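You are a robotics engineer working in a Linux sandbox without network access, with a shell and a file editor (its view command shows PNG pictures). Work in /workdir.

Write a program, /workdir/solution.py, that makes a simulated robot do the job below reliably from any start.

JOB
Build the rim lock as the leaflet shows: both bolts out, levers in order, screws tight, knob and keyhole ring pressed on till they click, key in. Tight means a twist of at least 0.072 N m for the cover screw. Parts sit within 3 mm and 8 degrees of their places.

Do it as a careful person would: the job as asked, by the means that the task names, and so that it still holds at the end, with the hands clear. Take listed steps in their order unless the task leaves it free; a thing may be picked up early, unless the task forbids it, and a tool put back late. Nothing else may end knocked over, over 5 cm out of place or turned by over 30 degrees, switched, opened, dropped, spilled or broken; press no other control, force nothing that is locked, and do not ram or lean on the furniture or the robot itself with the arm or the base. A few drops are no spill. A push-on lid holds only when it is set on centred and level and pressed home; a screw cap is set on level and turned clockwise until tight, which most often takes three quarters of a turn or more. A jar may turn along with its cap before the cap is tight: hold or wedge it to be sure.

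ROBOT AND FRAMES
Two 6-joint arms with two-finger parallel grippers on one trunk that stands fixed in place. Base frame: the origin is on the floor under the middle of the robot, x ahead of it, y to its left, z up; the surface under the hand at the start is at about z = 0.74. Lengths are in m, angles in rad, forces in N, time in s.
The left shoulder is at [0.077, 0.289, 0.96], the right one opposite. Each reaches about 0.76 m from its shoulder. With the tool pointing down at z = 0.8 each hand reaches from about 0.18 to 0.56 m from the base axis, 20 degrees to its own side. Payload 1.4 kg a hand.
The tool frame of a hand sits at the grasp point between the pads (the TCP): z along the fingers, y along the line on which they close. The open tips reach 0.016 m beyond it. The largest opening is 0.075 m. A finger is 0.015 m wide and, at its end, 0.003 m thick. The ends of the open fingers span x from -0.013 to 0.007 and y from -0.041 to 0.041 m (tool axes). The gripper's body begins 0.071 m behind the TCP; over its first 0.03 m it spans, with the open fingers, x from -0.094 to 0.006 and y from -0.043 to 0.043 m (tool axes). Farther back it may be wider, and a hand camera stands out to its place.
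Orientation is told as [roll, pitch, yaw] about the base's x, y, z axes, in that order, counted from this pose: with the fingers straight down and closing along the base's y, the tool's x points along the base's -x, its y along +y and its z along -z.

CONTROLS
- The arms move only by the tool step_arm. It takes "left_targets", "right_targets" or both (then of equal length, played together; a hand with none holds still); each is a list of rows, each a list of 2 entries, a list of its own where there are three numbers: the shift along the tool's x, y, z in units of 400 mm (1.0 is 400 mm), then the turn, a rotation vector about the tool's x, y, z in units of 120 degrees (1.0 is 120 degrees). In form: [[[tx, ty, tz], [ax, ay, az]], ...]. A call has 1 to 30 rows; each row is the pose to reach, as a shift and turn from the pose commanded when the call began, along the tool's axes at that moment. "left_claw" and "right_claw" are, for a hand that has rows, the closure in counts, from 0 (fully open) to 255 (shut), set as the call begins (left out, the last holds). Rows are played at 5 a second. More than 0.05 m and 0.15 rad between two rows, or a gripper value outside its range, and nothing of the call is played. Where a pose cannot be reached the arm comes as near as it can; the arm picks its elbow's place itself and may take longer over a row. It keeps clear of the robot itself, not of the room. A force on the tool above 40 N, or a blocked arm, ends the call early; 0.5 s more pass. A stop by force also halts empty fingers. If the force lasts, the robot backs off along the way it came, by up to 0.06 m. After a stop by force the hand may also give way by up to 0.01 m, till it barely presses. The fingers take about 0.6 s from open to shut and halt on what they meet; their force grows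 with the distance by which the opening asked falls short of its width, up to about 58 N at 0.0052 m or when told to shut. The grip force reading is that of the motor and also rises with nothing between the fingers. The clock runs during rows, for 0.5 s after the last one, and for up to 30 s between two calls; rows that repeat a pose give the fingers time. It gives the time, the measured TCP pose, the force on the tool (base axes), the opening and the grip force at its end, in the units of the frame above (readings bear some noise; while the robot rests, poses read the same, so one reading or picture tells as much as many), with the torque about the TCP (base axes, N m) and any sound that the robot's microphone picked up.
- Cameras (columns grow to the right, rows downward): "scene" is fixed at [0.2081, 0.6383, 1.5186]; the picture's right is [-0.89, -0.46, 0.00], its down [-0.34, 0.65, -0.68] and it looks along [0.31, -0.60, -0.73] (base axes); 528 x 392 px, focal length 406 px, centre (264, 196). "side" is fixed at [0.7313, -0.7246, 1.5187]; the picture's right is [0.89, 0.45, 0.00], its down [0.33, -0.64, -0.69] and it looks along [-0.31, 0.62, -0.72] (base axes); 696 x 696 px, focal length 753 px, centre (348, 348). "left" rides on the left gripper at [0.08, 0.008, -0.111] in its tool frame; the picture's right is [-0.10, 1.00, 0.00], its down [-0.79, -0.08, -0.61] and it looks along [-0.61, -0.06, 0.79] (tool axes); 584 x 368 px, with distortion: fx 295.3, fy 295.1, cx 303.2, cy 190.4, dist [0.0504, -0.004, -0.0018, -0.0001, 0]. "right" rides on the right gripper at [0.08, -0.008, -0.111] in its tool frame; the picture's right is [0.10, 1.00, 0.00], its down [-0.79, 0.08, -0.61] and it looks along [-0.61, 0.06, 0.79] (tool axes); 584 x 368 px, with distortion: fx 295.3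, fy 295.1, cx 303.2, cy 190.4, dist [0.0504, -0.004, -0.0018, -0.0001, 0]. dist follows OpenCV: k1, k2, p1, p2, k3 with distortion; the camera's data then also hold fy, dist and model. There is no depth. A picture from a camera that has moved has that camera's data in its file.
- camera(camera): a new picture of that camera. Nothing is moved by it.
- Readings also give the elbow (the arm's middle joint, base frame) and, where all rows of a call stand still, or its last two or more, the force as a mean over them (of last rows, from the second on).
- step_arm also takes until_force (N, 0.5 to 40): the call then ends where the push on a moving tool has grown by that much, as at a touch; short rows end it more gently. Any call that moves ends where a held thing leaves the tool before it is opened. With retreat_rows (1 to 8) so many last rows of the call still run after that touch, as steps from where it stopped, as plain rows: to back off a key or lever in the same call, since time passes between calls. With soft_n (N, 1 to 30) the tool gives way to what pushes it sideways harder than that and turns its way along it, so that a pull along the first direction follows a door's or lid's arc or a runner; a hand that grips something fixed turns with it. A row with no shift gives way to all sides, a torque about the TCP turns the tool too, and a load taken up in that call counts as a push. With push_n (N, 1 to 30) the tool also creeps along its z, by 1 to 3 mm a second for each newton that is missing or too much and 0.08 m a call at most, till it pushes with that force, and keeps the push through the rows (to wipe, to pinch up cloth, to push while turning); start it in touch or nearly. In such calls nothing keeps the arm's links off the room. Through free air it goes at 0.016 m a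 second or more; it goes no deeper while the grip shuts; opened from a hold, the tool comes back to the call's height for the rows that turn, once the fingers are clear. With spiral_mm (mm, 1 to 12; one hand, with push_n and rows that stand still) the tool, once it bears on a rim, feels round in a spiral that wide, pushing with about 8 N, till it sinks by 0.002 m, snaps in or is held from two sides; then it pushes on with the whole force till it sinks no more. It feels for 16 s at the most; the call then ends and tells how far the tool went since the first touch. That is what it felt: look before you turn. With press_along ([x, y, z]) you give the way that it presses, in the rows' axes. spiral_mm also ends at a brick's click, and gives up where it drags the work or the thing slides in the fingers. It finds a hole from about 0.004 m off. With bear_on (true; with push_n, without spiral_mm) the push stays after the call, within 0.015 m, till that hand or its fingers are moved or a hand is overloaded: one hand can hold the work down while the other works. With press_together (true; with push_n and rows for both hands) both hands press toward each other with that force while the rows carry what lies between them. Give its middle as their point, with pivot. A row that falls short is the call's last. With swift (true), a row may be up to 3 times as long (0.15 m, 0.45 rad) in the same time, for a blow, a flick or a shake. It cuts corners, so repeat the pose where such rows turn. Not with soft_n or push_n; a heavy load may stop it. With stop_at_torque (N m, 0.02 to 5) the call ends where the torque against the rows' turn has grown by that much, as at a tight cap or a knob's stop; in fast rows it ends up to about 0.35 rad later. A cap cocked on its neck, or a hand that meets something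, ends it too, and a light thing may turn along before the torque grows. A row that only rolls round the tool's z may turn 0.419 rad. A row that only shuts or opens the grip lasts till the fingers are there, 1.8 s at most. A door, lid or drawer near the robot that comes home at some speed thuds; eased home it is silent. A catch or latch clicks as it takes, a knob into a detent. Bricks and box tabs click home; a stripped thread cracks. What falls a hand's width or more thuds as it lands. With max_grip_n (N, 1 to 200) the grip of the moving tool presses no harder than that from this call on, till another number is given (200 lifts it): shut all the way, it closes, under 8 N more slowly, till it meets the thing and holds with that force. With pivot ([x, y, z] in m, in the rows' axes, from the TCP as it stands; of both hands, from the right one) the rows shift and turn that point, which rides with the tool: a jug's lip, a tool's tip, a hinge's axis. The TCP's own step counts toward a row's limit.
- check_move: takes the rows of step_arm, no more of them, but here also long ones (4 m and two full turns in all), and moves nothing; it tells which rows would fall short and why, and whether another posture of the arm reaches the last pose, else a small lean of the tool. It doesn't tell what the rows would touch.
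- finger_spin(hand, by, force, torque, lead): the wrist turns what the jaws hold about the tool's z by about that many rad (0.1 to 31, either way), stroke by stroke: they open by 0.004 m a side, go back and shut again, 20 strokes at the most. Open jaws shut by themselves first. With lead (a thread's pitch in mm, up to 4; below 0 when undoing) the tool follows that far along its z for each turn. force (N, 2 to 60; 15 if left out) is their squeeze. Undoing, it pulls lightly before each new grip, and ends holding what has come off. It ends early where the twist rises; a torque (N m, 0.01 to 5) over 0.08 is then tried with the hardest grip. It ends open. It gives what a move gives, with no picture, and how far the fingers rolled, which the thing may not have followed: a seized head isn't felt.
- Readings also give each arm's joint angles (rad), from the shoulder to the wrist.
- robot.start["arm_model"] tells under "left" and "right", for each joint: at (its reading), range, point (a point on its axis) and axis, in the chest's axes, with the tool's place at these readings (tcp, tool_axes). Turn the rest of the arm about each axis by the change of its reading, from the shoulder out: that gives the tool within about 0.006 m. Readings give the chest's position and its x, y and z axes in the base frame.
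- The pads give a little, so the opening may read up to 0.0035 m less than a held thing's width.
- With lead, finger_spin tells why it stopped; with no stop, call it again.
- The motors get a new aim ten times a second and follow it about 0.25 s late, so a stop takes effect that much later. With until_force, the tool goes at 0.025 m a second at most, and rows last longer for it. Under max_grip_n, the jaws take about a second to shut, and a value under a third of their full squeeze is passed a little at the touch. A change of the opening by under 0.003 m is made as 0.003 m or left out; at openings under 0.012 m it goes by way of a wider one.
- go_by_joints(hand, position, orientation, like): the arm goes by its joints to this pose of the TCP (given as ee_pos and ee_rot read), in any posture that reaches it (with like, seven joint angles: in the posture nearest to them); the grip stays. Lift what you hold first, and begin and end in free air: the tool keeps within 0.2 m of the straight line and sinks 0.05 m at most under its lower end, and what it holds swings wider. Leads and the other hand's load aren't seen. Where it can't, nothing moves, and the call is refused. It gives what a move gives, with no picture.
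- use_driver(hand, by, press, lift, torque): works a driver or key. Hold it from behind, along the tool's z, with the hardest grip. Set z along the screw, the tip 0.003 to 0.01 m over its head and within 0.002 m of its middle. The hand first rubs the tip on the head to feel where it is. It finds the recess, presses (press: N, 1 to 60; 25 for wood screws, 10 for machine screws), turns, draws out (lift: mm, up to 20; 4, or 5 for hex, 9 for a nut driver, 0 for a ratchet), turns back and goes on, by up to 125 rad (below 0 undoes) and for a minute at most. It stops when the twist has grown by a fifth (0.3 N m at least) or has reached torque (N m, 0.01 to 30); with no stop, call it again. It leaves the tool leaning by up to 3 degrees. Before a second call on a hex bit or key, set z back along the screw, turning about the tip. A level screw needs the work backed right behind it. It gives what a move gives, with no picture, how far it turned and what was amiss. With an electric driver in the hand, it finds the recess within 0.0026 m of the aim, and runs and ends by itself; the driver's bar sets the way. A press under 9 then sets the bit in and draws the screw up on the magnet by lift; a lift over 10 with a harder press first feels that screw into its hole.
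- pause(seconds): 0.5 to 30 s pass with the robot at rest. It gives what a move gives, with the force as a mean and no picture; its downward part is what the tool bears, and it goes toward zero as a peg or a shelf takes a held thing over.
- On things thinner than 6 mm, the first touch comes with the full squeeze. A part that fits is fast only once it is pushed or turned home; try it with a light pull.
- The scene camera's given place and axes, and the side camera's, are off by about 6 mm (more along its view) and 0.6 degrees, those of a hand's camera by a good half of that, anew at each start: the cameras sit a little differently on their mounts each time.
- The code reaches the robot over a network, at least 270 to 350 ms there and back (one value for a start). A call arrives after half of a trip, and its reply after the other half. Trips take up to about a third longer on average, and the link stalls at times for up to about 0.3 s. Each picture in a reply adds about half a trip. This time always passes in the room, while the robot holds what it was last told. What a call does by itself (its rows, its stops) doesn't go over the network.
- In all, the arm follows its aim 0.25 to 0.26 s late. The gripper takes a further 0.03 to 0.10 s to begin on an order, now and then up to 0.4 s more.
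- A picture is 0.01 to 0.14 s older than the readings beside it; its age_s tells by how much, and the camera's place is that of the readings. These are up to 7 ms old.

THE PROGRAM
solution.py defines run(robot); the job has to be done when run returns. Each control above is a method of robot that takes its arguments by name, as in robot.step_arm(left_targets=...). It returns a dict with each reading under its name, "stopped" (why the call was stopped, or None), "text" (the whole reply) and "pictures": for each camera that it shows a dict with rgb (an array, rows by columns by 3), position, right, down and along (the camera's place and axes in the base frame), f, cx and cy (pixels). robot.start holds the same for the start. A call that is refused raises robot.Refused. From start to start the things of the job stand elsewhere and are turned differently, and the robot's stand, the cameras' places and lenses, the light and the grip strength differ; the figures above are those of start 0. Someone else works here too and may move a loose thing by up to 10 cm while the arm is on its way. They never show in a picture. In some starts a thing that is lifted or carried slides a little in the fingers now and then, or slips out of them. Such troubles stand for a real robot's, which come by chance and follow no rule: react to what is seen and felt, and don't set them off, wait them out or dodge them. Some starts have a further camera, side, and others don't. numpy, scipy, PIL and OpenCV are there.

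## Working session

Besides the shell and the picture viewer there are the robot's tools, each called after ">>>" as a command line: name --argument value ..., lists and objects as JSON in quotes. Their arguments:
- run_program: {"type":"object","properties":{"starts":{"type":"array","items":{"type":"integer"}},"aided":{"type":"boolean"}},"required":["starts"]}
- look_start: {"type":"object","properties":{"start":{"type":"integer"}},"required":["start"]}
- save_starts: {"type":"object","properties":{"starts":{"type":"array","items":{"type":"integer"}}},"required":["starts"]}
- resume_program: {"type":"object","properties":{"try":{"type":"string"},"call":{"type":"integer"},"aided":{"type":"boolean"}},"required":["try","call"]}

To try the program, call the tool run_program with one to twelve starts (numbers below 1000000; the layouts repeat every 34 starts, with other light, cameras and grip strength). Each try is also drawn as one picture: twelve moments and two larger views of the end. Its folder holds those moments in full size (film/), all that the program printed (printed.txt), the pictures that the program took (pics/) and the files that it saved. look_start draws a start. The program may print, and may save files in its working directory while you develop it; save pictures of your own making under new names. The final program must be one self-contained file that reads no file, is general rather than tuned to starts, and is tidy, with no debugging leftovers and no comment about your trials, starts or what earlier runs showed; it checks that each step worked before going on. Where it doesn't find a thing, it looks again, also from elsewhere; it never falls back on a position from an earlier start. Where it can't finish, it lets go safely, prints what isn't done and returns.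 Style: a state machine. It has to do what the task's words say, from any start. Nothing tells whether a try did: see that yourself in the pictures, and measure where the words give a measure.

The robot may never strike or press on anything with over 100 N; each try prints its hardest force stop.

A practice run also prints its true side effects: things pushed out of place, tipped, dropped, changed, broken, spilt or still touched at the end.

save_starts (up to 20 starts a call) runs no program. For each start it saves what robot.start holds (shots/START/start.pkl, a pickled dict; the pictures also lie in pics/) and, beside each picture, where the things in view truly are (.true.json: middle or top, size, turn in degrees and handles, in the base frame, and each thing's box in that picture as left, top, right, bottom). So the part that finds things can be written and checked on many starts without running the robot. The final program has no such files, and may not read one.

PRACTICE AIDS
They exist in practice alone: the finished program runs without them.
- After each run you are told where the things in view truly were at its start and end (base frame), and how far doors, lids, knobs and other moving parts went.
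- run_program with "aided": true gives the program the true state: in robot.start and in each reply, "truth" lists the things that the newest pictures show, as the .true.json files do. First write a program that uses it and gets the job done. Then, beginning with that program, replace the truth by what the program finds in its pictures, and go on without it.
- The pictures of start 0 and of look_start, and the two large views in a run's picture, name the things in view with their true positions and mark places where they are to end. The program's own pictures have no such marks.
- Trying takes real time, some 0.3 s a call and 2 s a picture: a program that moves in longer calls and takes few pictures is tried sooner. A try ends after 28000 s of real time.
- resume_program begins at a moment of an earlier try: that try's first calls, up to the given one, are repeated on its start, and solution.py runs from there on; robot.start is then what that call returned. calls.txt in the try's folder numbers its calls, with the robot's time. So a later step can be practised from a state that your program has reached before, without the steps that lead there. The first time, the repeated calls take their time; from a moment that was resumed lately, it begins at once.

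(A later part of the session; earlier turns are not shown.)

```bash
cd /workdir && cat src/g_parts.py src/h_calib.py src/i_bench.py
```

```text
# ---------------------------------------------------------------- the parts and how to hold them

PAD = np.array([(x, 0, z) for z in np.arange(16, -12, -0.25) for x in np.arange(-27, 5.6, 0.25)
                if x >= -5.2 - (16 - z) * 0.8])
TILTS = steps(60, 7.5)
SPINS = [flat(0, 0, 0, yaw) for yaw in range(0, 360, 15)]


@dataclass
class Grip:
    tool: np.ndarray    # the tool's pose in the part's frame
    width: float
    slack: float        # how much wider than that the fingers come to it
    cost: float
    final: bool         # the part can be put home in this grip


def pinches(point, across, width, beyond, cost=0.0, final=True, down=-Z, tilts=TILTS, leans=(0,), slack=8.0):
    """Grips that close along `across` on a point, with the fingertips that far beyond it."""
    grips = []
    for tilt in tilts:
        r = turn(Y, tilt)
        depths = PAD @ r[2]
        spot = PAD[np.abs(depths - depths.max() + beyond) < 0.2].mean(0)
        for y, lean in itertools.product((across, -across), leans):
            axes = np.c_[np.cross(y, down), y, down] @ turn(X, lean)
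            grips.append(Grip(pose(point - axes @ r @ spot, axes @ r), width, slack,
                              cost + (lean / 12) ** 2, final and not lean))
    return grips


def round_about(point, width, beyond, yaws, cost=0.0):
    return [grip for yaw in yaws for grip in pinches(point, turn(Z, yaw) @ X, width, beyond, cost)]


def any_way(point, across, width, beyond, cost=1.0, down=-Z):
    """Grips from all sides on a line through a part. They only serve to carry it."""
    return [grip for quarter in range(4) for grip in pinches(point, across, width, beyond, cost, False,
                                                             turn(across, 90 * quarter) @ down, steps(45, 15), (-15, 0, 15))]


def askew(point, width, beyond, down):
    """Grips on a lying rod that bring it round as the fingers close."""
    return [grip for skew in (-40, -20, 20, 40)
            for grip in pinches(point, turn(down, skew) @ X, width, beyond, 1.5 + (skew / 25) ** 2, False, down,
                                steps(45, 15), (-15, 0, 15), 10 + abs(skew) / 4)]


def lying(shape, rotation=np.eye(3), height=0.0):
    """The pose in which a shape, so turned, rests with its middle over the origin."""
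    corners = np.vstack(shape.corners) @ rotation.T
    low, high = corners.min(0), corners.max(0)
    return pose((*-(low + high)[:2] / 2, height - low[2]), rotation)


@dataclass(eq=False)
class Thing:
    """Something on the bench, and how to know it in a picture."""
    name: str
    shape: Shape
    colour: str
    rests: list = None          # poses in which it may lie, the likeliest first
    mark: Shape = None          # the piece of it that has the colour, if not all
    ground: str = "table"       # what is seen round that piece; None for anything else
    cue: str = "shade"          # what shows its edges best against the table
    rock: float = 0.0           # mm and degrees by which it may lie off its resting pose
    twins: list = None          # turns that leave it as it was
    where: np.ndarray = None
    tumbled: bool = False       # it lies in none of its resting poses
    dismissed: list = field(default_factory=list)

    def __post_init__(self):
        self.rests = self.rests or [lying(self.shape)]
        self.twins = np.array(self.twins or [pose()])

    @property
    def middle(self):
        return apply(self.where, self.shape.centre)

    @property
    def looseness(self):
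        """The spread of its pose, in base axes, about a fair guess of where it lies."""
        return sigmas((5, 5, self.rock or 0.3), (self.rock or 0.2, self.rock or 0.2, 8))

    @property
    def least_score(self):
        """The share of its edges that has to show for it to count as seen."""
        return 0.15 if self.colour == "steel" else 0.28

    def at_rest(self, where):
        """The resting pose that is nearest to a fitted one."""
        if self.rock or self.tumbled:
            return where
        rest, twin = min(itertools.product(self.rests, self.twins), key=lambda pair: np.linalg.norm(
            (pair[0][2] - (where @ pair[1])[2] + (0, 0, 0, TABLE)) * (50, 50, 50, 1)))
        turned = (where @ twin)[:3, :3] @ rest[:3, :3].T
        place = flat(0, 0, TABLE, heading(turned[:2, 0] + turned[1::-1, 1] * (1, -1))) @ rest @ inv(twin)
        return shifted(place, (apply(where, self.shape.centre) - apply(place, self.shape.centre)) * (1, 1, 0))

    def lay(self, where, within):
        """Takes it to lie at a pose, or in the nearest resting pose if that is within so many mm."""
        self.tumbled = False
        shift, angle = self.apart(where, self.at_rest(where))
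        self.tumbled = shift > within or angle > within * (2 + 40 / self.shape.radius)
        self.where = self.at_rest(where)

    def is_round(self, where):
        return len(self.twins) >= len(SPINS) and abs(where[2, 2]) > 0.9

    def apart(self, a, b):
        """By how many mm and degrees two poses of it differ."""
        shift = np.linalg.norm(twist_between(a, b, self.shape.centre)[:3])
        if len(self.twins) >= len(SPINS):
            cosine = a[:3, 2] @ b[:3, 2]
            return shift, np.degrees(np.arccos(min(1.0, abs(cosine) if self.shape in (SPRING, RING) else cosine)))
        return shift, min(angle_between(a @ twin, b) for twin in self.twins)


@dataclass(eq=False)
class Part(Thing):
    """A piece of the lock, and how it goes in."""
    home: np.ndarray = None     # its pose in the case's frame
    entry: float = 0.0          # how far above its home it begins to be guided
    drop: float = 0.0           # how far above its home the fingers may stop
    enough: float = 1.3         # up to this far above its home it counts as in
    tip: tuple = (0, 0, 0)      # the point of it that has the least room going in
    grips: list = None
    finish: str = None          # "screw" or "press", if it has to be made fast
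    failed_grips: list = field(default_factory=list)
    fast: bool = False
    fitted: bool = False

    def is_in(self, home):
        """Tells whether it has gone into its place, whether or not it has been made fast."""
        shift = twist_between(home, self.where, self.shape.centre)
        return np.hypot(*shift[:2]) < 2.4 and -2.5 < shift[2] < self.enough + 0.8 and self.apart(home, self.where)[1] < 6.5

    def shunned(self, tools):
        """An extra cost on the grips that are like one that has failed."""
        return sum(1.5 * np.exp(((tools[:, :3, :3] * t[:3, :3]).sum((1, 2)) - 3) * 4) for t in self.failed_grips)


def fixtures():
    return (Thing("case", CASE, "dark", [pose()], mark=Shape(box(-75, 75, -56, 56, 8, RIM)), ground="warm"),
            Thing("lever rack", RACK, "warm"), Thing("spindle stand", STAND, "warm"))


def works():
    """The parts that go into the case, in the leaflet's order."""
    yield Part("deadbolt", DEADBOLT, "warm", home=pose((*PIVOT, FLOOR)), entry=19, tip=(30, 0, 0),
               grips=pinches((78, 0, 9), Y, 24, 3) + pinches((101, 0, 10), Y, 24, 2, 1)
               + pinches((88.5, 0, 10), X, 36.1, 4, 0.3) + any_way((80, 0, 8), Y, 24, 3)
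               + any_way((80, 0, 8), Z, 16, 3, down=Y) + any_way((35, 0, 1.5), Y, 20, 2, 2))
    tail = Shape(Prism(arc(0, 0, 9.5, 98, 262) + [(31, -13.8), (31, 10), (20.3, 12.3)], 0, 3))
    flat_grips = (pinches((42, 0, 1.5), Y, 28, 2.3) + pinches((42, 0, 1.5), Y, 28, 1.3, 0.5)
                  + pinches((12.4, 0, 1.5), X, 43.8, 1.3, 3, False, slack=4.5)
                  + pinches((60, 0, 1.5), X, 8, 1.3, 3.5, False, slack=4.5)
                  + any_way((42, 0, 1.5), Y, 28, 2.5, 2) + any_way((55, 0, 1.5), Y, 28, 1.5, 2)
                  + any_way((0, 0, 1.5), Y, 19.2, 1.5, 2) + any_way((20, 0, 1.5), Z, 3, 0.5, 2, Y))
    for k, colour in enumerate(("red", "yellow", "green", "blue", "white")):
        yield Part(f"{colour} lever", LEVER, colour, [lying(LEVER, height=14), lying(LEVER)], tail, None,
                   home=pose((*PIVOT, 15 + 3 * k)), entry=16 - 3 * k, drop=0.3, enough=1.6, grips=flat_grips)
    yield Part("latch", LATCH, "warm", home=pose((-55.5, LATCH_LINE, FLOOR)), entry=19, tip=(85, 0, 0),
               grips=pinches((66, 0, 1.8), Y, 10, 1.8, 0.5) + pinches((127.5, 7, 11), X, 34, 2.5, 0.5)
               + any_way((119, 0, 8), Y, 20, 3, 0.5) + any_way((119, 0, 8), Z, 16, 3, down=Y)
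               + any_way((85, 0, 1.8), Y, 10, 1.8))
    yield Part("follower", FOLLOWER, "warm", home=flat(*HUB, FLOOR, -90), entry=9,
               grips=round_about((0, 0, 15.3), 17.8, 2.7, range(0, 180, 15), 0.4)
               + round_about((0, 0, 13), 17.8, 4, range(60, 121, 15)) + any_way((0, 0, 9), Y, 17.8, 3)
               + any_way((0, 0, 9), Z, 18, 3, down=Y) + any_way((23, 0, 9.5), Y, 7, 2.5, 2))
    yield Part("spring", SPRING, "steel", [lying(SPRING, turn(Y, 90), 0.4)], cue="tint",
               twins=[spin @ pose(r=turn(X, flip)) for spin in SPINS[::2] for flip in (0, 180)],
               home=pose((40.5, LATCH_LINE, 21.5), turn(Y, 90)), entry=12.5, drop=2, enough=3.3,
               grips=pinches((0, 0, 0), Y, 12, 2.5, down=X) + pinches((0, 0, 0), Y, 12, 2.5, 0.7, down=X, slack=4.5)
               + any_way((0, 0, 8), Y, 12, 3) + pinches((0, 0, 0), Z, 27, 3.5, 2, False, down=X))


def trim():
    """The cover and what goes onto it, in the leaflet's order."""
    yield Part("cover", COVER, "dark", [lying(COVER, height=8)], rock=12, home=pose((0, 0, RIM)), entry=4.3, tip=(-46, 0, 0),
               grips=[grip for off in steps(75, 15) for grip in round_about((*HUB, 9), 23.8, 5, [22 + off], (off / 35) ** 2)])
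    level = turn(X, 79.5) @ -Z
    by_head = (pinches((0, 0, 15.9), X, 8.8, 3.5, tilts=[0]) + pinches((0, 0, 15.9), X, 8.8, 4, 1, down=level)
               + pinches((0, 0, 6.5), X, 4.9, 2.4, 0.5, False, level, leans=(-15, 0, 15))
               + pinches((0, 0, 15.9), X, 8.8, 2.5, 1.2, False, level, leans=(-20, -10, 10, 20))
               + askew((0, 0, 7), 4.9, 2.4, level))
    for name, hole in zip(("first", "second"), SCREW_HOLES):
        yield Part(f"{name} screw", SCREW, "steel", [lying(SCREW, turn(X, -79.5))], cue="tint", twins=SPINS,
                   home=pose((*hole, LID - 14)), entry=14, drop=10, enough=12, grips=by_head, finish="screw")
    yield Part("spindle", SPINDLE, "steel", twins=SPINS[::6], home=flat(*HUB, FLOOR), entry=33.5,
               grips=round_about((0, 0, 47), 7.7, 7, range(0, 90, 15)) + pinches((0, 0, 49), X, 7.7, 3.5, 1, down=Y)
               + any_way((0, 0, 20), X, 8, 3.5))
    yield Part("rose", ROSE, "warm", twins=SPINS, home=pose((*HUB, LID)), entry=11.5,
               grips=pinches((0, 0, 1.2), X, 46, 1.2) + pinches((0, 0, 1.2), X, 46, 3, 1, False, Z)
               + pinches((0, 0, 1.2), X, 46, 3, 2, False, Y))
    yield Part("keyhole ring", RING, "warm", twins=[spin @ flip for spin in SPINS for flip in (pose(), pose(9 * Z, turn(X, 180)))],
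               home=pose((*RING_SEAT, LID)), entry=4.2, enough=2.5, finish="press",
               grips=pinches((0, 0, 6.3), X, 32, 3.2) + pinches((0, 0, 4.5), X, 32, 3, 1, False, Y))
    yield Part("knob", KNOB, "white", twins=SPINS, home=pose((*HUB, 45.5)), entry=20.5, enough=15, finish="press",
               grips=pinches((0, 0, 32.3), X, 48.8, 10) + any_way((0, 0, 32.3), X, 48.8, 8) + any_way((0, 0, 8), X, 22.4, 4)
               + [grip for slope, width in ((30, 45.2), (45, 41.3), (60, 36.9)) for grip in pinches(
                   (0, 0, 32.3), turn(Y, slope) @ X, width, 8, slope / 12, False, turn(Y, slope) @ -Z, steps(75, 7.5))])
    level = turn(X, 97) @ -Z
    yield Part("key", KEY, "steel", [lying(KEY, turn(X, -97))], cue="tint", home=pose((*KEYHOLE, FLOOR)), entry=26,
               grips=pinches((0, 0, 76), Y, 3.6, 13) + pinches((0, 0, 73.5), X, 32, 7, 0.5)
               + [grip for z in (38, 26) for grip in pinches((0, 0, z), X, 6, 4, (38 - z) / 12, False, level, leans=steps(30, 10))]
               + askew((0, 0, 38), 6, 4, level) + any_way((0, 0, 38), X, 6, 3, 1.5) + any_way((0, 0, 38), Y, 6, 3, 1.5))


# ---------------------------------------------------------------- calibration against the things on the bench

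class Sighting:
    """A thing's pose relative to the camera, as one picture has it."""
    UNMODELLED = sigmas(0.4, 0.4)

    def __init__(self, match, thing, found):
        self.view, self.thing, self.score = match.views[0], thing, match.score(found)
        self.seen = inv(self.view.camera) @ found
        by_size = np.r_[(apply(found, thing.shape.centre) - self.view.eye) * 0.5 / thing.shape.radius, 0, 0, 0]
        self.weight = np.linalg.inv(2 * match.covariance + np.diag(self.UNMODELLED ** 2) + np.outer(by_size, by_size))

    def miss(self, errors):
        camera = self.view.arm.camera(self.view.reading, errors)
        return twist_between(self.thing.where, camera @ self.seen, self.thing.shape.centre)


def first_sighting(case, view):
    """Sights the case from a camera whose own pose is known only roughly."""
    fits = []
    for _, place in likely_places(case, pose(), [view], [], 1):
        middle = apply(place, CASE.centre)
        along, distance = unit(middle - view.eye), np.linalg.norm(middle - view.eye)
        across = unit(np.cross(along, view.camera[:3, 1]))
        frame = pose(middle, np.c_[across, np.cross(along, across), along])
        for flip in (0, 180):
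            match = Match([view], CASE)
            found = match.search(place @ flat(0, 0, 0, flip), frame, steps(10, 2), steps(10, 2),
                                 steps(0.081, 0.02) * distance, steps(4, 4), steps(4, 4), steps(4, 2))
            found = match.refine(match.refine(found, frame, sigmas(15, 4)), frame, sigmas(15, 4))
            fits.append(Sighting(match, case, found))
    fits.sort(key=lambda fit: -fit.score)
    return fits[0] if fits and fits[0].score > max(0.28, 1.12 * fits[1].score) else None


def next_sighting(thing, view, others):
    """Sights a thing whose place is known to some millimetres."""
    if view.sees(apply(thing.where, thing.shape.some(40)), others).mean() < 0.5:
        return None
    match, frame = Match([view], thing.shape, others, thing.cue), pose(apply(thing.where, thing.shape.centre))
    found = match.search(thing.where, frame, steps(7, 1), steps(7, 1), steps(4, 2), [0], [0], steps(1, 1))
    sighting = Sighting(match, thing, match.refine(found, frame, sigmas(6, 1.5)))
    return sighting if sighting.score > 0.33 else None


def adjust(arms, sightings):
    """Sets the arms' errors and the things' poses so that all sightings agree."""
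    things = list(dict.fromkeys(s.thing for s in sightings))
    doubts = [Arm.ERROR_DOUBT] * len(arms) + [thing.looseness * (10, 10, 1, 1, 1, 1) for thing in things]
    doubt = np.concatenate(doubts)
    slots = dict(zip([*arms, *things], np.split(np.arange(len(doubt)), np.cumsum([len(d) for d in doubts]))))
    state = np.concatenate([*[arm.errors for arm in arms], np.zeros(6 * len(things))])
    for thing in things:
        thing.where = thing.at_rest(thing.where)
    for tolerance in (1e4, 100, 20, 8, 8):
        normal, pull = np.diag(doubt ** -2.0), -state / doubt ** 2
        for s in sightings:
            errors, rows = s.view.arm.errors, np.zeros((6, len(doubt)))
            miss = s.miss(errors)
            rows[:, slots[s.thing]] = -np.eye(6)
            for slot, step in zip(slots[s.view.arm], np.diag(Arm.ERROR_DOUBT / 100)):
                rows[:, slot] = (s.miss(errors + step) - miss) / step.sum()
            weight = s.weight / (1 + miss @ s.weight @ miss / tolerance)
            normal += rows.T @ weight @ rows
            pull -= rows.T @ weight @ miss
        step = np.linalg.solve(normal, pull)
        state += step
        for arm in arms:
            arm.errors = state[slots[arm]].copy()
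        for thing in things:
            thing.where = nudged(thing.where, step[slots[thing]], apply(thing.where, thing.shape.centre))


def varied_vantages(arm, spot, count):
    """Poses that look at a spot from postures as unlike one another as can be, in a short round."""
    tools, slants = map(np.concatenate, zip(*[arm.vantages(spot, [d]) for d in (230, 290, 360, 430)]))
    tools = tools[slants <= max(45, np.median(slants))]
    joints = arm.rough_joints(tools) * (2, 1.5, 1.5, 1, 1.5, 0.6)
    chosen = [np.argmin(arm.effort(tools))]
    while len(chosen) < count:
        chosen.append(np.linalg.norm(joints[:, None] - joints[chosen], axis=2).min(1).argmax())
    return tools[sorted(chosen, key=lambda k: joints[k, 5])]


# ---------------------------------------------------------------- what is known of the bench

class Bench:
    """The things on the bench, where they are, and the pictures that tell so."""
    ROUNDS = (((260, 350), (260, 50), (460, 50), (650, 70), (670, 350), (470, 350)),
              ((250, 470), (230, 190), (380, 200), (560, 200), (730, 210), (590, 470), (400, 480)))

    def __init__(self, arms):
        self.arms = arms
        self.case, self.rack, self.stand = fixtures()
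        self.parts = [*works(), *trim()]
        self.named = {part.name: part for part in self.parts}
        self.things = [self.case, self.rack, self.stand, *self.parts]
        self.views, self.bench_views, self.lock_views = [], [], []
        self.rounds = 0
        self.clutter = None

    def others(self, *things):
        return [(other.shape, other.where) for other in self.things if other.where is not None and other not in things]

    def over_lock(self, point, margin):
        return (np.abs(apply(inv(self.case.where), point)[:2]) < np.add((75, 56), margin)).all()

    def match(self, views, part, where):
        """A match for a part near a pose, by the cue that shows its edges best there."""
        cue = "shade" if self.over_lock(apply(where, part.shape.centre), 5) else part.cue
        return Match(views, part.shape, self.others(part), cue)

    def roof(self, points):
        """The height of whatever stands on the bench beneath or beside each point."""
        heights = self.clutter.roof(points)
        for shape, where in self.others():
            corners = apply(where, np.vstack(shape.corners))
            near = ((points > corners.min(0) - 20) & (points < corners.max(0) + 20))[..., :2].all(-1)
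            heights[near] = np.maximum(heights[near], corners[:, 2].max())
        return heights

    def use(self, arm):
        """Gets the other arm out of the way of this one."""
        for other in self.arms:
            if other is not arm:
                other.park()
        return arm

    def look_at(self, spot, distances=(200, 230, 270, 340)):
        """A picture of a spot from the hand that can see it from most nearly above."""
        def awkwardness(arm):
            tools, flaws = arm.vantages(spot, distances)
            return (flaws + 0.05 * arm.effort(tools)).min(initial=np.inf)
        return self.use(min(self.arms, key=awkwardness)).look_at(spot, distances)

    def look_twice(self, spot, distances):
        """Two pictures of a spot from well apart."""
        (flaw, tools), arm = min(((arm.stereo(spot, distances), arm) for arm in self.arms), key=lambda pair: pair[0][0])
        if not np.isfinite(flaw):
            raise Setback("no camera can be brought to a place")
        return [self.look_from(arm, tool) for tool in tools]

    def look_from(self, arm, tool):
        self.use(arm).open_wide()
        arm.travel(tool)
        return arm.look()

    # ---- surveying

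    def look_round(self):
        """Takes pictures of the whole bench, each time from other places than the time before."""
        views = []
        for arm in self.arms:
            self.use(arm).open_wide()
            views += [arm.look_at(np.array([x, arm.sign * y, TABLE]), [340]) for x, y in self.ROUNDS[self.rounds % 2]]
        self.rounds += 1
        return views

    def calibrate(self, sightings):
        adjust(self.arms, sightings)
        for view in self.views:
            view.arm.place(view)

    def settle_case(self, sightings):
        """Calibrates on the largest group of sightings of the case that agree."""
        poses = [sighting.view.camera @ sighting.seen for sighting in sightings]
        agree = np.array([[np.linalg.norm((a - b)[:3, 3]) < 50 and angle_between(a, b) < 15 for b in poses] for a in poses])
        best = np.argmax(agree @ [sighting.score for sighting in sightings])
        self.case.where = poses[best]
        self.calibrate(list(itertools.compress(sightings, agree[best])))

    def survey(self):
        """Finds the case, measures the arms against it, and then finds everything else."""
        self.bench_views = self.look_round()
        self.views += self.bench_views
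        for arm in self.arms:
            own = [view for view in self.views if view.arm is arm]
            arm.find_eye([view.picture for view in own])
            for view in own:
                arm.place(view)
        sightings = list(filter(None, (first_sighting(self.case, view) for view in self.views)))
        if not sightings:
            raise Setback("the lock case was not found")
        self.settle_case(sightings)
        for arm in self.arms[::-1]:
            for tool in varied_vantages(arm, self.case.middle, 6):
                self.views.append(self.look_from(arm, tool))
                sightings += filter(None, [first_sighting(self.case, self.views[-1])])
        self.settle_case(sightings)
        plain = [part for part in self.parts if part.colour != "steel"]
        things = [self.rack, self.stand, *sorted(plain, key=lambda part: -part.shape.radius)]
        for _ in range(2):
            for thing in things:
                self.locate(thing, self.views)
            self.calibrate([sighting for thing in (self.case, *things) if thing.where is not None
                            for view in self.views if (sighting := next_sighting(thing, view, self.others(thing)))])
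        for part in sorted(set(self.parts) - set(plain), key=lambda part: (-part.shape.radius, part.name)):
            self.locate(part, self.views)
        self.clutter = Clutter(self.views, self.others())
        for arm in self.arms:
            arm.roof, arm.charted = self.roof, True
        self.lock_views = [self.register(view) for view in self.look_twice(self.case.middle, (230, 260))]
        for view in self.views + self.lock_views:
            view.keep(self.things)

    def locate(self, thing, views):
        """Looks for a thing in some pictures, and tells whether it was found."""
        if thing.shape is SPINDLE and self.stand.where is not None:
            thing.where = shifted(self.stand.where, Z * 4)
            return True
        for rest in thing.rests:
            bottom = TABLE + apply(rest, np.vstack(thing.shape.corners))[:, 2].min()
            known = self.others(thing) if bottom < TABLE + 10 else self.others(thing, self.rack)
            for likelihood, where in search(thing, rest, views, known, 5 if thing.cue == "tint" else 2):
                middle = apply(where, thing.shape.centre)
                if likelihood > 0.08 and all(np.linalg.norm(middle - d) > 12 for d in thing.dismissed):
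                    thing.where, thing.tumbled = where, False
                    return True
        thing.where = None
        return False

    def sight_lock(self, view, *in_front):
        """The case's pose as a close picture has it."""
        cover = self.named["cover"]
        anchor, place = (cover, cover.home) if cover.fitted else (self.case, pose())
        match = Match([view], anchor.shape, [*self.others(anchor), *in_front])
        _, found = track(match, anchor.where, pose(anchor.middle), sigmas((1.5, 1.5, 0.6), (0.3, 0.3, 0.7)),
                         (steps(6, 1), steps(6, 1), [0], [0], [0], steps(2, 1)))
        return found @ inv(place)

    def register(self, view):
        """Corrects a picture's camera so that it shows the case where that is known to be."""
        view.camera = self.case.where @ inv(self.sight_lock(view)) @ view.camera
        return view


class Clutter:
    """Where the table bears something that is none of the known things."""
    HEIGHT = 28

    def __init__(self, views, known):
        chart = Chart(views, TABLE + 3, known)
        taken = ndimage.binary_opening(chart.of("table") < -0.5, np.ones((4, 4)))
        broad = ndimage.binary_opening(taken & (chart.cells[..., 0] > LEAFLET_FOOT - 30), np.ones((20, 40)))
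        self.low = chart.low
        self.to_any, to_broad, within = (ndimage.distance_transform_edt(m) * Chart.CELL for m in (~taken, ~broad, broad))
        self.to_broad = to_broad - within if broad.any() else np.full(broad.shape, 999.0)

    def _at(self, distances, points):
        cells = np.clip(np.rint((points[..., :2] - self.low) / Chart.CELL), 0, np.array(distances.shape) - 1)
        return distances[tuple(np.moveaxis(cells.astype(int), -1, 0))]

    def gap(self, points):
        return np.maximum(self._at(self.to_any, points), points[..., 2] - TABLE - self.HEIGHT)

    def roof(self, points):
        tall = np.where(points[..., 0] > LEAFLET_FOOT + 80, 100, self.HEIGHT + 10)
        return TABLE + np.where(self._at(self.to_any, points) < 20, tall, 10)

    def leaflet_gap(self, points):
        """How far points stay in front of the broad things that lean at the back of the bench."""
        return self._at(self.to_broad, points) + LEAFLET_SLOPE * (points[..., 2] - TABLE)
```

```bash
cd /workdir && cat src/j_plan.py src/k_hold.py
```

```text
# ---------------------------------------------------------------- choosing hands and grips

RELEASE = 3.5
HAND = hand_points(0)
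SPREAD = hand_points(1) - HAND
SIGHT = np.linspace((80, 0, -111), (15, 0, 16), 10)
MARGIN = np.clip(-HAND[:, 2] - 10, 0, 35) / 5


def moved(tools, by):
    tools = tools.copy()
    tools[..., :3, 3] += by
    return tools


def hand_at(tools, openings):
    return apply_each(tools, HAND + SPREAD * np.asarray(openings)[..., None, None])


def spread_out(tools, costs, count):
    """Indices of up to so many cheap grips that differ in their attitudes."""
    costs, chosen = costs.copy(), []
    while len(chosen) < count and np.isfinite(costs).any():
        chosen.append(costs.argmin())
        likeness = (tools[:, :3, :3] * tools[chosen[-1], :3, :3]).sum((1, 2))
        costs += np.exp((likeness - 3) * 8)
        costs[chosen[-1]] = np.inf
    return np.array(chosen, int)


@dataclass
class Plan:
    """A hand takes a part and puts it home, or sets it down at `stop`, or holds it out there for the other.

    With `drag` it only lays a fingertip on the part and draws it that far.
    """
    cost: float = np.inf
    arm: Arm = None
    grip: Grip = None
    stop: np.ndarray = None
    taker: Arm = None
    taker_grip: Grip = None
    drag: np.ndarray = None


def cheapest(*plans):
    return min(plans, key=lambda plan: plan.cost, default=Plan())


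class Planner:
    """Weighs all grips of a part by reach and clearance, for each hand and each way to its home."""
    RELAY, HANDOVER = 3.0, 3.5
    MEETING = np.array([330.0, 0.0, TABLE + 190])

    def __init__(self, bench, part):
        self.bench, self.part, self.others = bench, part, bench.others(part)
        grips = [g for g in part.grips if (part.shape.gap(hand_at(g.tool, g.width + g.slack)) - MARGIN).min() > 0.4]
        self.grips = [Grip(twin @ g.tool, g.width, g.slack, g.cost, g.final) for twin in part.twins for g in grips]
        self.tools, self.widths, self.slacks, self.own, final = (np.array([getattr(g, key) for g in self.grips])
                                                                 for key in ("tool", "width", "slack", "cost", "final"))
        self.own += part.shunned(self.tools)
        self.home = {}
        for arm in bench.arms:
            costs = np.full(len(final), np.inf)
            costs[final] = self.home_costs(arm, self.tools[final], self.widths[final])
            self.home[arm] = np.tile(costs.reshape(len(part.twins), -1).min(0), len(part.twins))

    # ---- what a pose of the hand costs

    def reach_costs(self, arm, tools, rise):
        leeway = np.minimum(arm.leeway(tools), arm.leeway(moved(tools, rise)))
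        return np.where(leeway > 2, 5 / np.maximum(leeway, 1) + 2.5 * (1 + tools[..., 2, 2]), np.inf)

    def costs(self, arm, tools, widths, slacks, rise, most=400):
        """The cost of each pose of the hand, which comes to it from `rise` away."""
        costs = self.reach_costs(arm, tools, rise)
        ok = np.isfinite(costs) & (platform_gap(apply_each(tools, SIGHT)) > 8).all(1)
        heights = tools[ok, 2, :3] @ HAND.T + tools[ok, 2, :3] @ SPREAD.T * widths[ok, None] + tools[ok, 2, 3:]
        ok[ok] = (heights - MARGIN > TABLE - 0.6).all(1)
        rise = np.broadcast_to(rise, (len(tools), 3))
        for some in np.array_split(np.flatnonzero(ok), ok.sum() // most + 1):
            points = hand_at(tools[some], (widths + slacks)[some])
            free = ((self.bench.clutter.leaflet_gap(points) > MARGIN) & (platform_gap(points) > 25)).all(1)
            room = np.min([(gaps(points + share * rise[some, None], self.others) - MARGIN).min(1)
                           for share in (0, 0.2, 0.5)], axis=0)
            cluttered = (self.bench.clutter.gap(points) < MARGIN + 1).mean(1)
            costs[some] += np.where(free & (room > 0), np.maximum(3 - room, 0) ** 2 / 4, np.inf) + 4 * np.sqrt(cluttered)
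        return np.where(ok, costs, np.inf)

    def home_costs(self, arm, tools, widths, lift=0.0):
        home = shifted(self.bench.case.where @ self.part.home, Z * (self.part.drop + lift))
        steepness = unit(apply_each(home @ tools, SIGHT[:1])[:, 0] - apply(home, self.part.tip))[:, 2]
        return self.costs(arm, home @ tools, widths, RELEASE, Z * (self.part.entry + 15)) + 2 * (1 - steepness)

    def pick_costs(self, arm, where, among=slice(None)):
        tools = where @ self.tools[among]
        return self.costs(arm, tools, self.widths[among], self.slacks[among], 30 * way_in(tools)) + self.own[among]

    def down_costs(self, arm, places, tools, widths):
        """What it costs to set the part down in some grips, and by how much it falls as the fingers touch first."""
        falls = np.maximum(TABLE - hand_at(places @ tools, widths)[..., 2].min(1), 0)
        return self.costs(arm, moved(places @ tools, falls[:, None] * Z), widths, 8, 35 * Z) + falls / 3, falls

    # ---- the ways home

    def without_stop(self, picks):
        plans = []
        for arm, costs in picks.items():
            g = np.argmin(costs + self.home[arm])
            plans.append(Plan(costs[g] + self.home[arm][g], arm, self.grips[g]))
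        return cheapest(*plans)

    def handovers(self, arm, among):
        """For each of some grips, the best plan that passes the part on to the other hand."""
        taker = next(other for other in self.bench.arms if other is not arm)
        onward = self.home[taker] + self.own
        takes = spread_out(self.tools, onward, 40)
        attitudes = Rotation.random(700, random_state=0).as_matrix()
        stops = np.array([pose(self.MEETING - r @ self.part.shape.centre, r) for r in attitudes])
        give, take = (self.reach_costs(a, t := stops[:, None] @ self.tools[k], -45 * t[..., :3, 2])
                      + 3 * np.maximum(a.sign * t[..., 1, 2] + 0.4, 0) for a, k in ((arm, among), (taker, takes)))
        plans = []
        for column, g in enumerate(among):
            giver = [(shape, self.tools[g] @ where) for shape, where in hand_shapes(self.widths[g] + RELEASE)]
            room = np.min([(gaps(hand_at(self.tools[takes] @ pose(-Z * back), (self.widths + self.slacks)[takes]), giver)
                            - MARGIN).min(1, initial=99) for back in (0, 15)], axis=0)
            total = give[:, column, None] + take + onward[takes] + np.where(room > 0.5, 3 / np.maximum(room, 0.5), np.inf)
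            plans.append(Plan())
            if np.isfinite(total).any():
                stop, t = np.unravel_index(total.argmin(), total.shape)
                plans[-1] = Plan(total.min() + self.HANDOVER, arm, self.grips[g], stops[stop], taker, self.grips[takes[t]])
        return plans

    def with_handover(self, picks):
        plans = []
        for arm, costs in picks.items():
            among = spread_out(self.tools, costs, 25)
            for g, plan in zip(among, self.handovers(arm, among)):
                plan.cost += costs[g]
                plans.append(plan)
        return cheapest(*plans)

    def free_places(self, rest):
        """Poses on the table, in one attitude, with room all round."""
        rng = np.random.default_rng(len(self.part.failed_grips))
        places = np.array([flat(x, y, TABLE, yaw) @ rest for x, y, yaw in rng.uniform((250, -400, 0), (520, 400, 360), (2500, 3))])
        points = apply_each(places, self.part.shape.some(60))
        room = np.minimum(gaps(points, self.others), self.bench.clutter.gap(points)).min(1)
        return places[(room > min(11, room.max() - 0.1)) & (points[..., 0].min(1) > 225)][:600]

    def with_relay(self, picks, rest, onward):
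        """The best plan that sets the part down, in that attitude, where a hand can take it better."""
        places = self.free_places(rest)
        upright = 3 * (1 + (rest @ self.tools)[:, 2, 2])
        firsts = {arm: spread_out(self.tools, costs + upright, 30) for arm, costs in picks.items()}
        seconds = {arm: spread_out(self.tools, costs + self.own + upright, 40) for arm, costs in onward.items()}
        rough = sum(np.min([(self.reach_costs(arm, places[:, None] @ self.tools[among], 45 * Z) + costs[arm][among])
                            .min(1, initial=np.inf) for arm, among in side.items()], axis=0)
                    for side, costs in ((firsts, picks), (seconds, onward)))
        best = Plan()
        for place in places[np.argsort(rough)[:25]]:
            again = min((self.pick_costs(arm, place, among) + onward[arm][among]).min(initial=np.inf)
                        for arm, among in seconds.items())
            for arm, among in firsts.items():
                costs, falls = self.down_costs(arm, place, self.tools[among], self.widths[among])
                total = picks[arm][among] + costs + again + self.RELAY
                if total.min(initial=np.inf) < best.cost:
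                    k = total.argmin()
                    best = Plan(total[k], arm, self.grips[among[k]], shifted(place, falls[k] * Z))
        return best

    def drags(self):
        """The shifts along the bench that have room, and what taking the part costs after each."""
        part = self.part
        points = apply(part.where, part.shape.some(80))
        among = np.flatnonzero((part.where @ self.tools)[:, 2, 2] < -0.5)
        among = among[::len(among) // 700 + 1]
        for by in (turn(Z, yaw) @ X * length for yaw in range(0, 360, 30) for length in (25, 55, 90)):
            swept = points + np.linspace(by / 6, by, 8)[:, None] + Z
            if gaps(swept, self.others).min() > 0 and self.bench.clutter.gap(swept[-1]).min() > 0 and swept[..., 0].min() > 215:
                cost = min(self.pick_costs(arm, shifted(part.where, by), among).min(initial=np.inf) for arm in self.bench.arms)
                yield by, min(cost, 20 + (part.middle + by)[0] / 50) + np.linalg.norm(by) / 40

    def with_drag(self):
        """The best plan that draws the part, under a fingertip, to where it can be taken."""
        part, plans = self.part, []
        skin = apply(part.where, part.shape.skin)
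        crest = skin[skin[:, 2] > skin[:, 2].max() - 1.5]
        turns = Rotation.random(5000, random_state=len(part.failed_grips)).as_matrix()
        drags = sorted(self.drags(), key=lambda drag: drag[1])[:5]
        for arm, opening in itertools.product(self.bench.arms, (0.0, WIDEST)):
            spot = crest[np.argmin(np.linalg.norm(crest - arm.linkage.base, axis=1)
                                   + 2 * np.linalg.norm(crest - part.middle, axis=1))]
            tips = hand_points(opening)[:20] @ np.swapaxes(turns, 1, 2)
            lowest = np.exp(tips[..., 2:].min(1, keepdims=True) - tips[..., 2:])
            tools = np.array([pose(spot - tip, r) for tip, r in zip((tips * lowest).sum(1) / lowest.sum(1), turns)])
            tools = tools[(turns[:, 2, 2] < -0.3) & (turns[:, 2, 0] < 0.6)]
            widths = np.full(len(tools), opening)
            costs = self.costs(arm, tools, widths, 0, 20 * Z) + opening / 50 + part.shunned(inv(part.where) @ tools)
            among = np.argsort(costs)[:60]
            for by, onward in drags:
                total = costs[among] + sum(self.costs(arm, moved(tools[among], share * by), widths[among], 0, 20 * Z)
                                           for share in (0.5, 1)) / 4
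                tool = inv(part.where) @ tools[among[total.argmin()]]
                plans.append(Plan(total.min() + onward, arm, Grip(tool, opening, 0, 0, False), drag=by))
        return cheapest(*plans)

    def for_pressing(self):
        """The hand and grip that take the part most nearly upright in its home."""
        home = self.bench.case.where @ self.part.home
        slants = np.degrees(np.arccos(np.clip(-(home @ self.tools)[:, 2, 2], -1, 1)))
        return self.without_stop({arm: self.pick_costs(arm, home) + slants for arm in self.bench.arms})

    def best(self):
        part = self.part
        picks = {arm: self.pick_costs(arm, part.where) for arm in self.bench.arms}
        upright = lying(part.shape, part.rests[0][:3, :3])
        plan = self.without_stop(picks)
        if plan.cost > self.RELAY + 1.5:
            plan = cheapest(plan, self.with_relay(picks, upright, self.home))
        if plan.cost > self.HANDOVER + 3:
            plan = cheapest(plan, self.with_handover(picks))
        if not np.isfinite(plan.cost):
            rest = lying(part.shape, part.where[:3, :3])
            onward = {arm: np.full(len(self.grips), np.inf) for arm in self.bench.arms}
            for arm, costs in onward.items():
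                among = spread_out(self.tools, self.own + 10 * (1 + (rest @ self.tools)[:, 2, 2]), 25)
                costs[among] = [p.cost for p in self.handovers(arm, among)]
            plan = self.with_relay(picks, rest, onward)
        return plan if np.isfinite(plan.cost) else self.with_drag()

    def face_home(self, hold):
        """Takes the held part as that of its twins which goes home best, and tells whether it can go home at all."""
        in_hands = hold.in_hand @ self.part.twins
        costs = self.home_costs(hold.arm, np.linalg.inv(in_hands), np.full(len(in_hands), hold.grip.width), 2.0)
        hold.in_hand, hold.seat = in_hands[costs.argmin()], hold.seat @ self.part.twins[costs.argmin()]
        return np.isfinite(costs.min())

    def way_down(self, hold):
        """A place on the table for a part that is in a hand, in its usual attitude if that can be."""
        for attitude in (self.part.rests[0], hold.where):
            places = self.free_places(lying(self.part.shape, attitude[:3, :3]))
            costs, falls = self.down_costs(hold.arm, places, inv(hold.in_hand), np.full(len(places), hold.arm.opening))
            if np.isfinite(costs).any():
                return shifted(places[costs.argmin()], falls[costs.argmin()] * Z)
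        raise Setback(f"there is no place to set the {self.part.name} down")


# ---------------------------------------------------------------- a part in a hand

def clipped(vector, length):
    return vector * min(1.0, length / (np.linalg.norm(vector) + 1e-9))


def track(match, guess, frame, doubt, *searches):
    """Score and pose of a thing that most likely lies at the guess, but may have moved within some ranges."""
    spreads = (1.5, 1, 0.7, 0.7)
    near = match.refine(guess, frame, doubt, spreads)
    best = match.score(near), near
    bar = 1.15 * best[0] + 0.03
    for ranges in searches:
        far = match.refine(match.search(guess, frame, *ranges), frame, 3 * doubt, spreads)
        if (score := match.score(far)) > bar:
            best, bar = (score, far), score
    return best


class Hold:
    """A part between the fingers of one hand."""
    PRELOAD = 5.0
    SPOTS = np.dstack(np.meshgrid(steps(4, 0.25), steps(4, 0.25)))
    BELIEF = 1 / (1 + (SPOTS ** 2).sum(-1) / 3) ** 2

    def __init__(self, bench, arm, part, grip, where):
        """Shuts the fingers on a part that is at `where`."""
        self.bench, self.arm, self.part, self.grip = bench, arm, part, grip
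        off = inv(arm.tool) @ where @ grip.tool
        self.in_hand = self.seat = pose(off[:3, 3] * (1, 0, 1), rot(rotvec(off[:3, :3]) * Y)) @ inv(grip.tool)
        arm.clicked = part.fast = False
        arm.load = apply(self.in_hand, part.shape.some(200))
        if grip.width < 13:
            arm.set_opening(0, 3)
        arm.set_opening(0)

    @property
    def where(self):
        return self.arm.tool @ self.in_hand

    @property
    def firm(self):
        return max(self.grip.width - 4.5, 0.6) < self.arm.opening < self.grip.width + 2

    def tool_for(self, where):
        return where @ inv(self.in_hand)

    def inspect(self, view):
        """Measures how the part sits in the fingers, starting from where it was last seen to come to rest."""
        tool, where = self.arm.tool, self.arm.tool @ self.seat
        up = (where[:3, :3] @ self.part.home[2, :3]) if self.grip.final else Z
        frame = pose(apply(tool, Z * 10), np.c_[unit(np.cross(tool[:3, 1], up)), tool[:3, 1],
                                                unit(np.cross(np.cross(tool[:3, 1], up), tool[:3, 1]))])
        score, where = track(self.bench.match([view], self.part, where), where, frame, sigmas((0.7, 0.4, 0.6), (0.7, 1.5, 1.5)),
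                             (steps(6, 1), steps(1, 1), steps(6, 2), [0], steps(12, 2), steps(2, 2)),
                             (steps(2, 1), steps(1, 1), steps(2, 2), [0], steps(6, 2), steps(20, 1)))
        self.in_hand = inv(tool) @ where
        shift, angle = self.part.apart(self.seat, self.in_hand)
        if shift > 1.5 or angle > 2.5:
            self.seat = self.in_hand
        self.arm.load = apply(self.in_hand, self.part.shape.some(200))
        self.part.where = None
        return score

    def bring(self, where, within):
        self.arm.settle(self.tool_for(where), within, apply(self.in_hand, self.part.tip))

    def offset(self, goal):
        return apply(self.where, self.part.tip) - apply(goal, self.part.tip)

    def sink(self, goal, slack):
        """Lets the part down by stages, with a light load, and tells whether it got down to the goal."""
        arm, tip = self.arm, apply(self.in_hand, self.part.tip)
        height, before = self.offset(goal)[2], np.inf
        while height > 0.3 and before - height > 1.2:
            arm.lower(arm.strain(tip)[2] - slack + min(height + 2, self.PRELOAD))
            height, before = self.offset(goal)[2], height
        return height < self.part.enough - self.part.drop

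    def feel_in(self, goal, taps=20):
        """Sinks the part to the goal. Where it lands on a rim, it taps about for the way in."""
        arm, tip = self.arm, apply(self.in_hand, self.part.tip)
        slack, belief = arm.strain(tip)[2], self.BELIEF.copy()
        seated = self.sink(goal, slack)
        for _ in range(taps):
            if seated:
                break
            landed = self.offset(goal)
            belief *= 1 - 0.8 * np.exp(-((self.SPOTS - landed[:2]) ** 2).sum(-1) / 0.6)
            spot = self.SPOTS.reshape(-1, 2)[ndimage.gaussian_filter(belief, 1.5).argmax()]
            arm.hop(shifted(arm.aim, np.r_[clipped(spot - landed[:2], 2.5), 0]), self.PRELOAD + 4)
            seated = self.offset(goal)[2] < max(landed[2] - 1.5, self.part.enough - self.part.drop) and self.sink(goal, slack)
        return seated

    def let_go(self, way):
        """Opens the fingers as far as there is room, and takes them away."""
        arm = self.arm
        self.part.where, self.part.fast = self.where, arm.clicked
        arm.play([arm.reading] * 2)
        openings = np.minimum(self.grip.width + np.arange(RELEASE, 12, 1.5), WIDEST)
        room = gaps(hand_at(arm.tool[None], openings), self.bench.others(self.part)).min(1)
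        arm.set_opening(openings[np.argmax(np.minimum(room, (openings - self.grip.width) / 2))])
        arm.unload()
        arm.move(shifted(arm.tool, way), 8.0)
```

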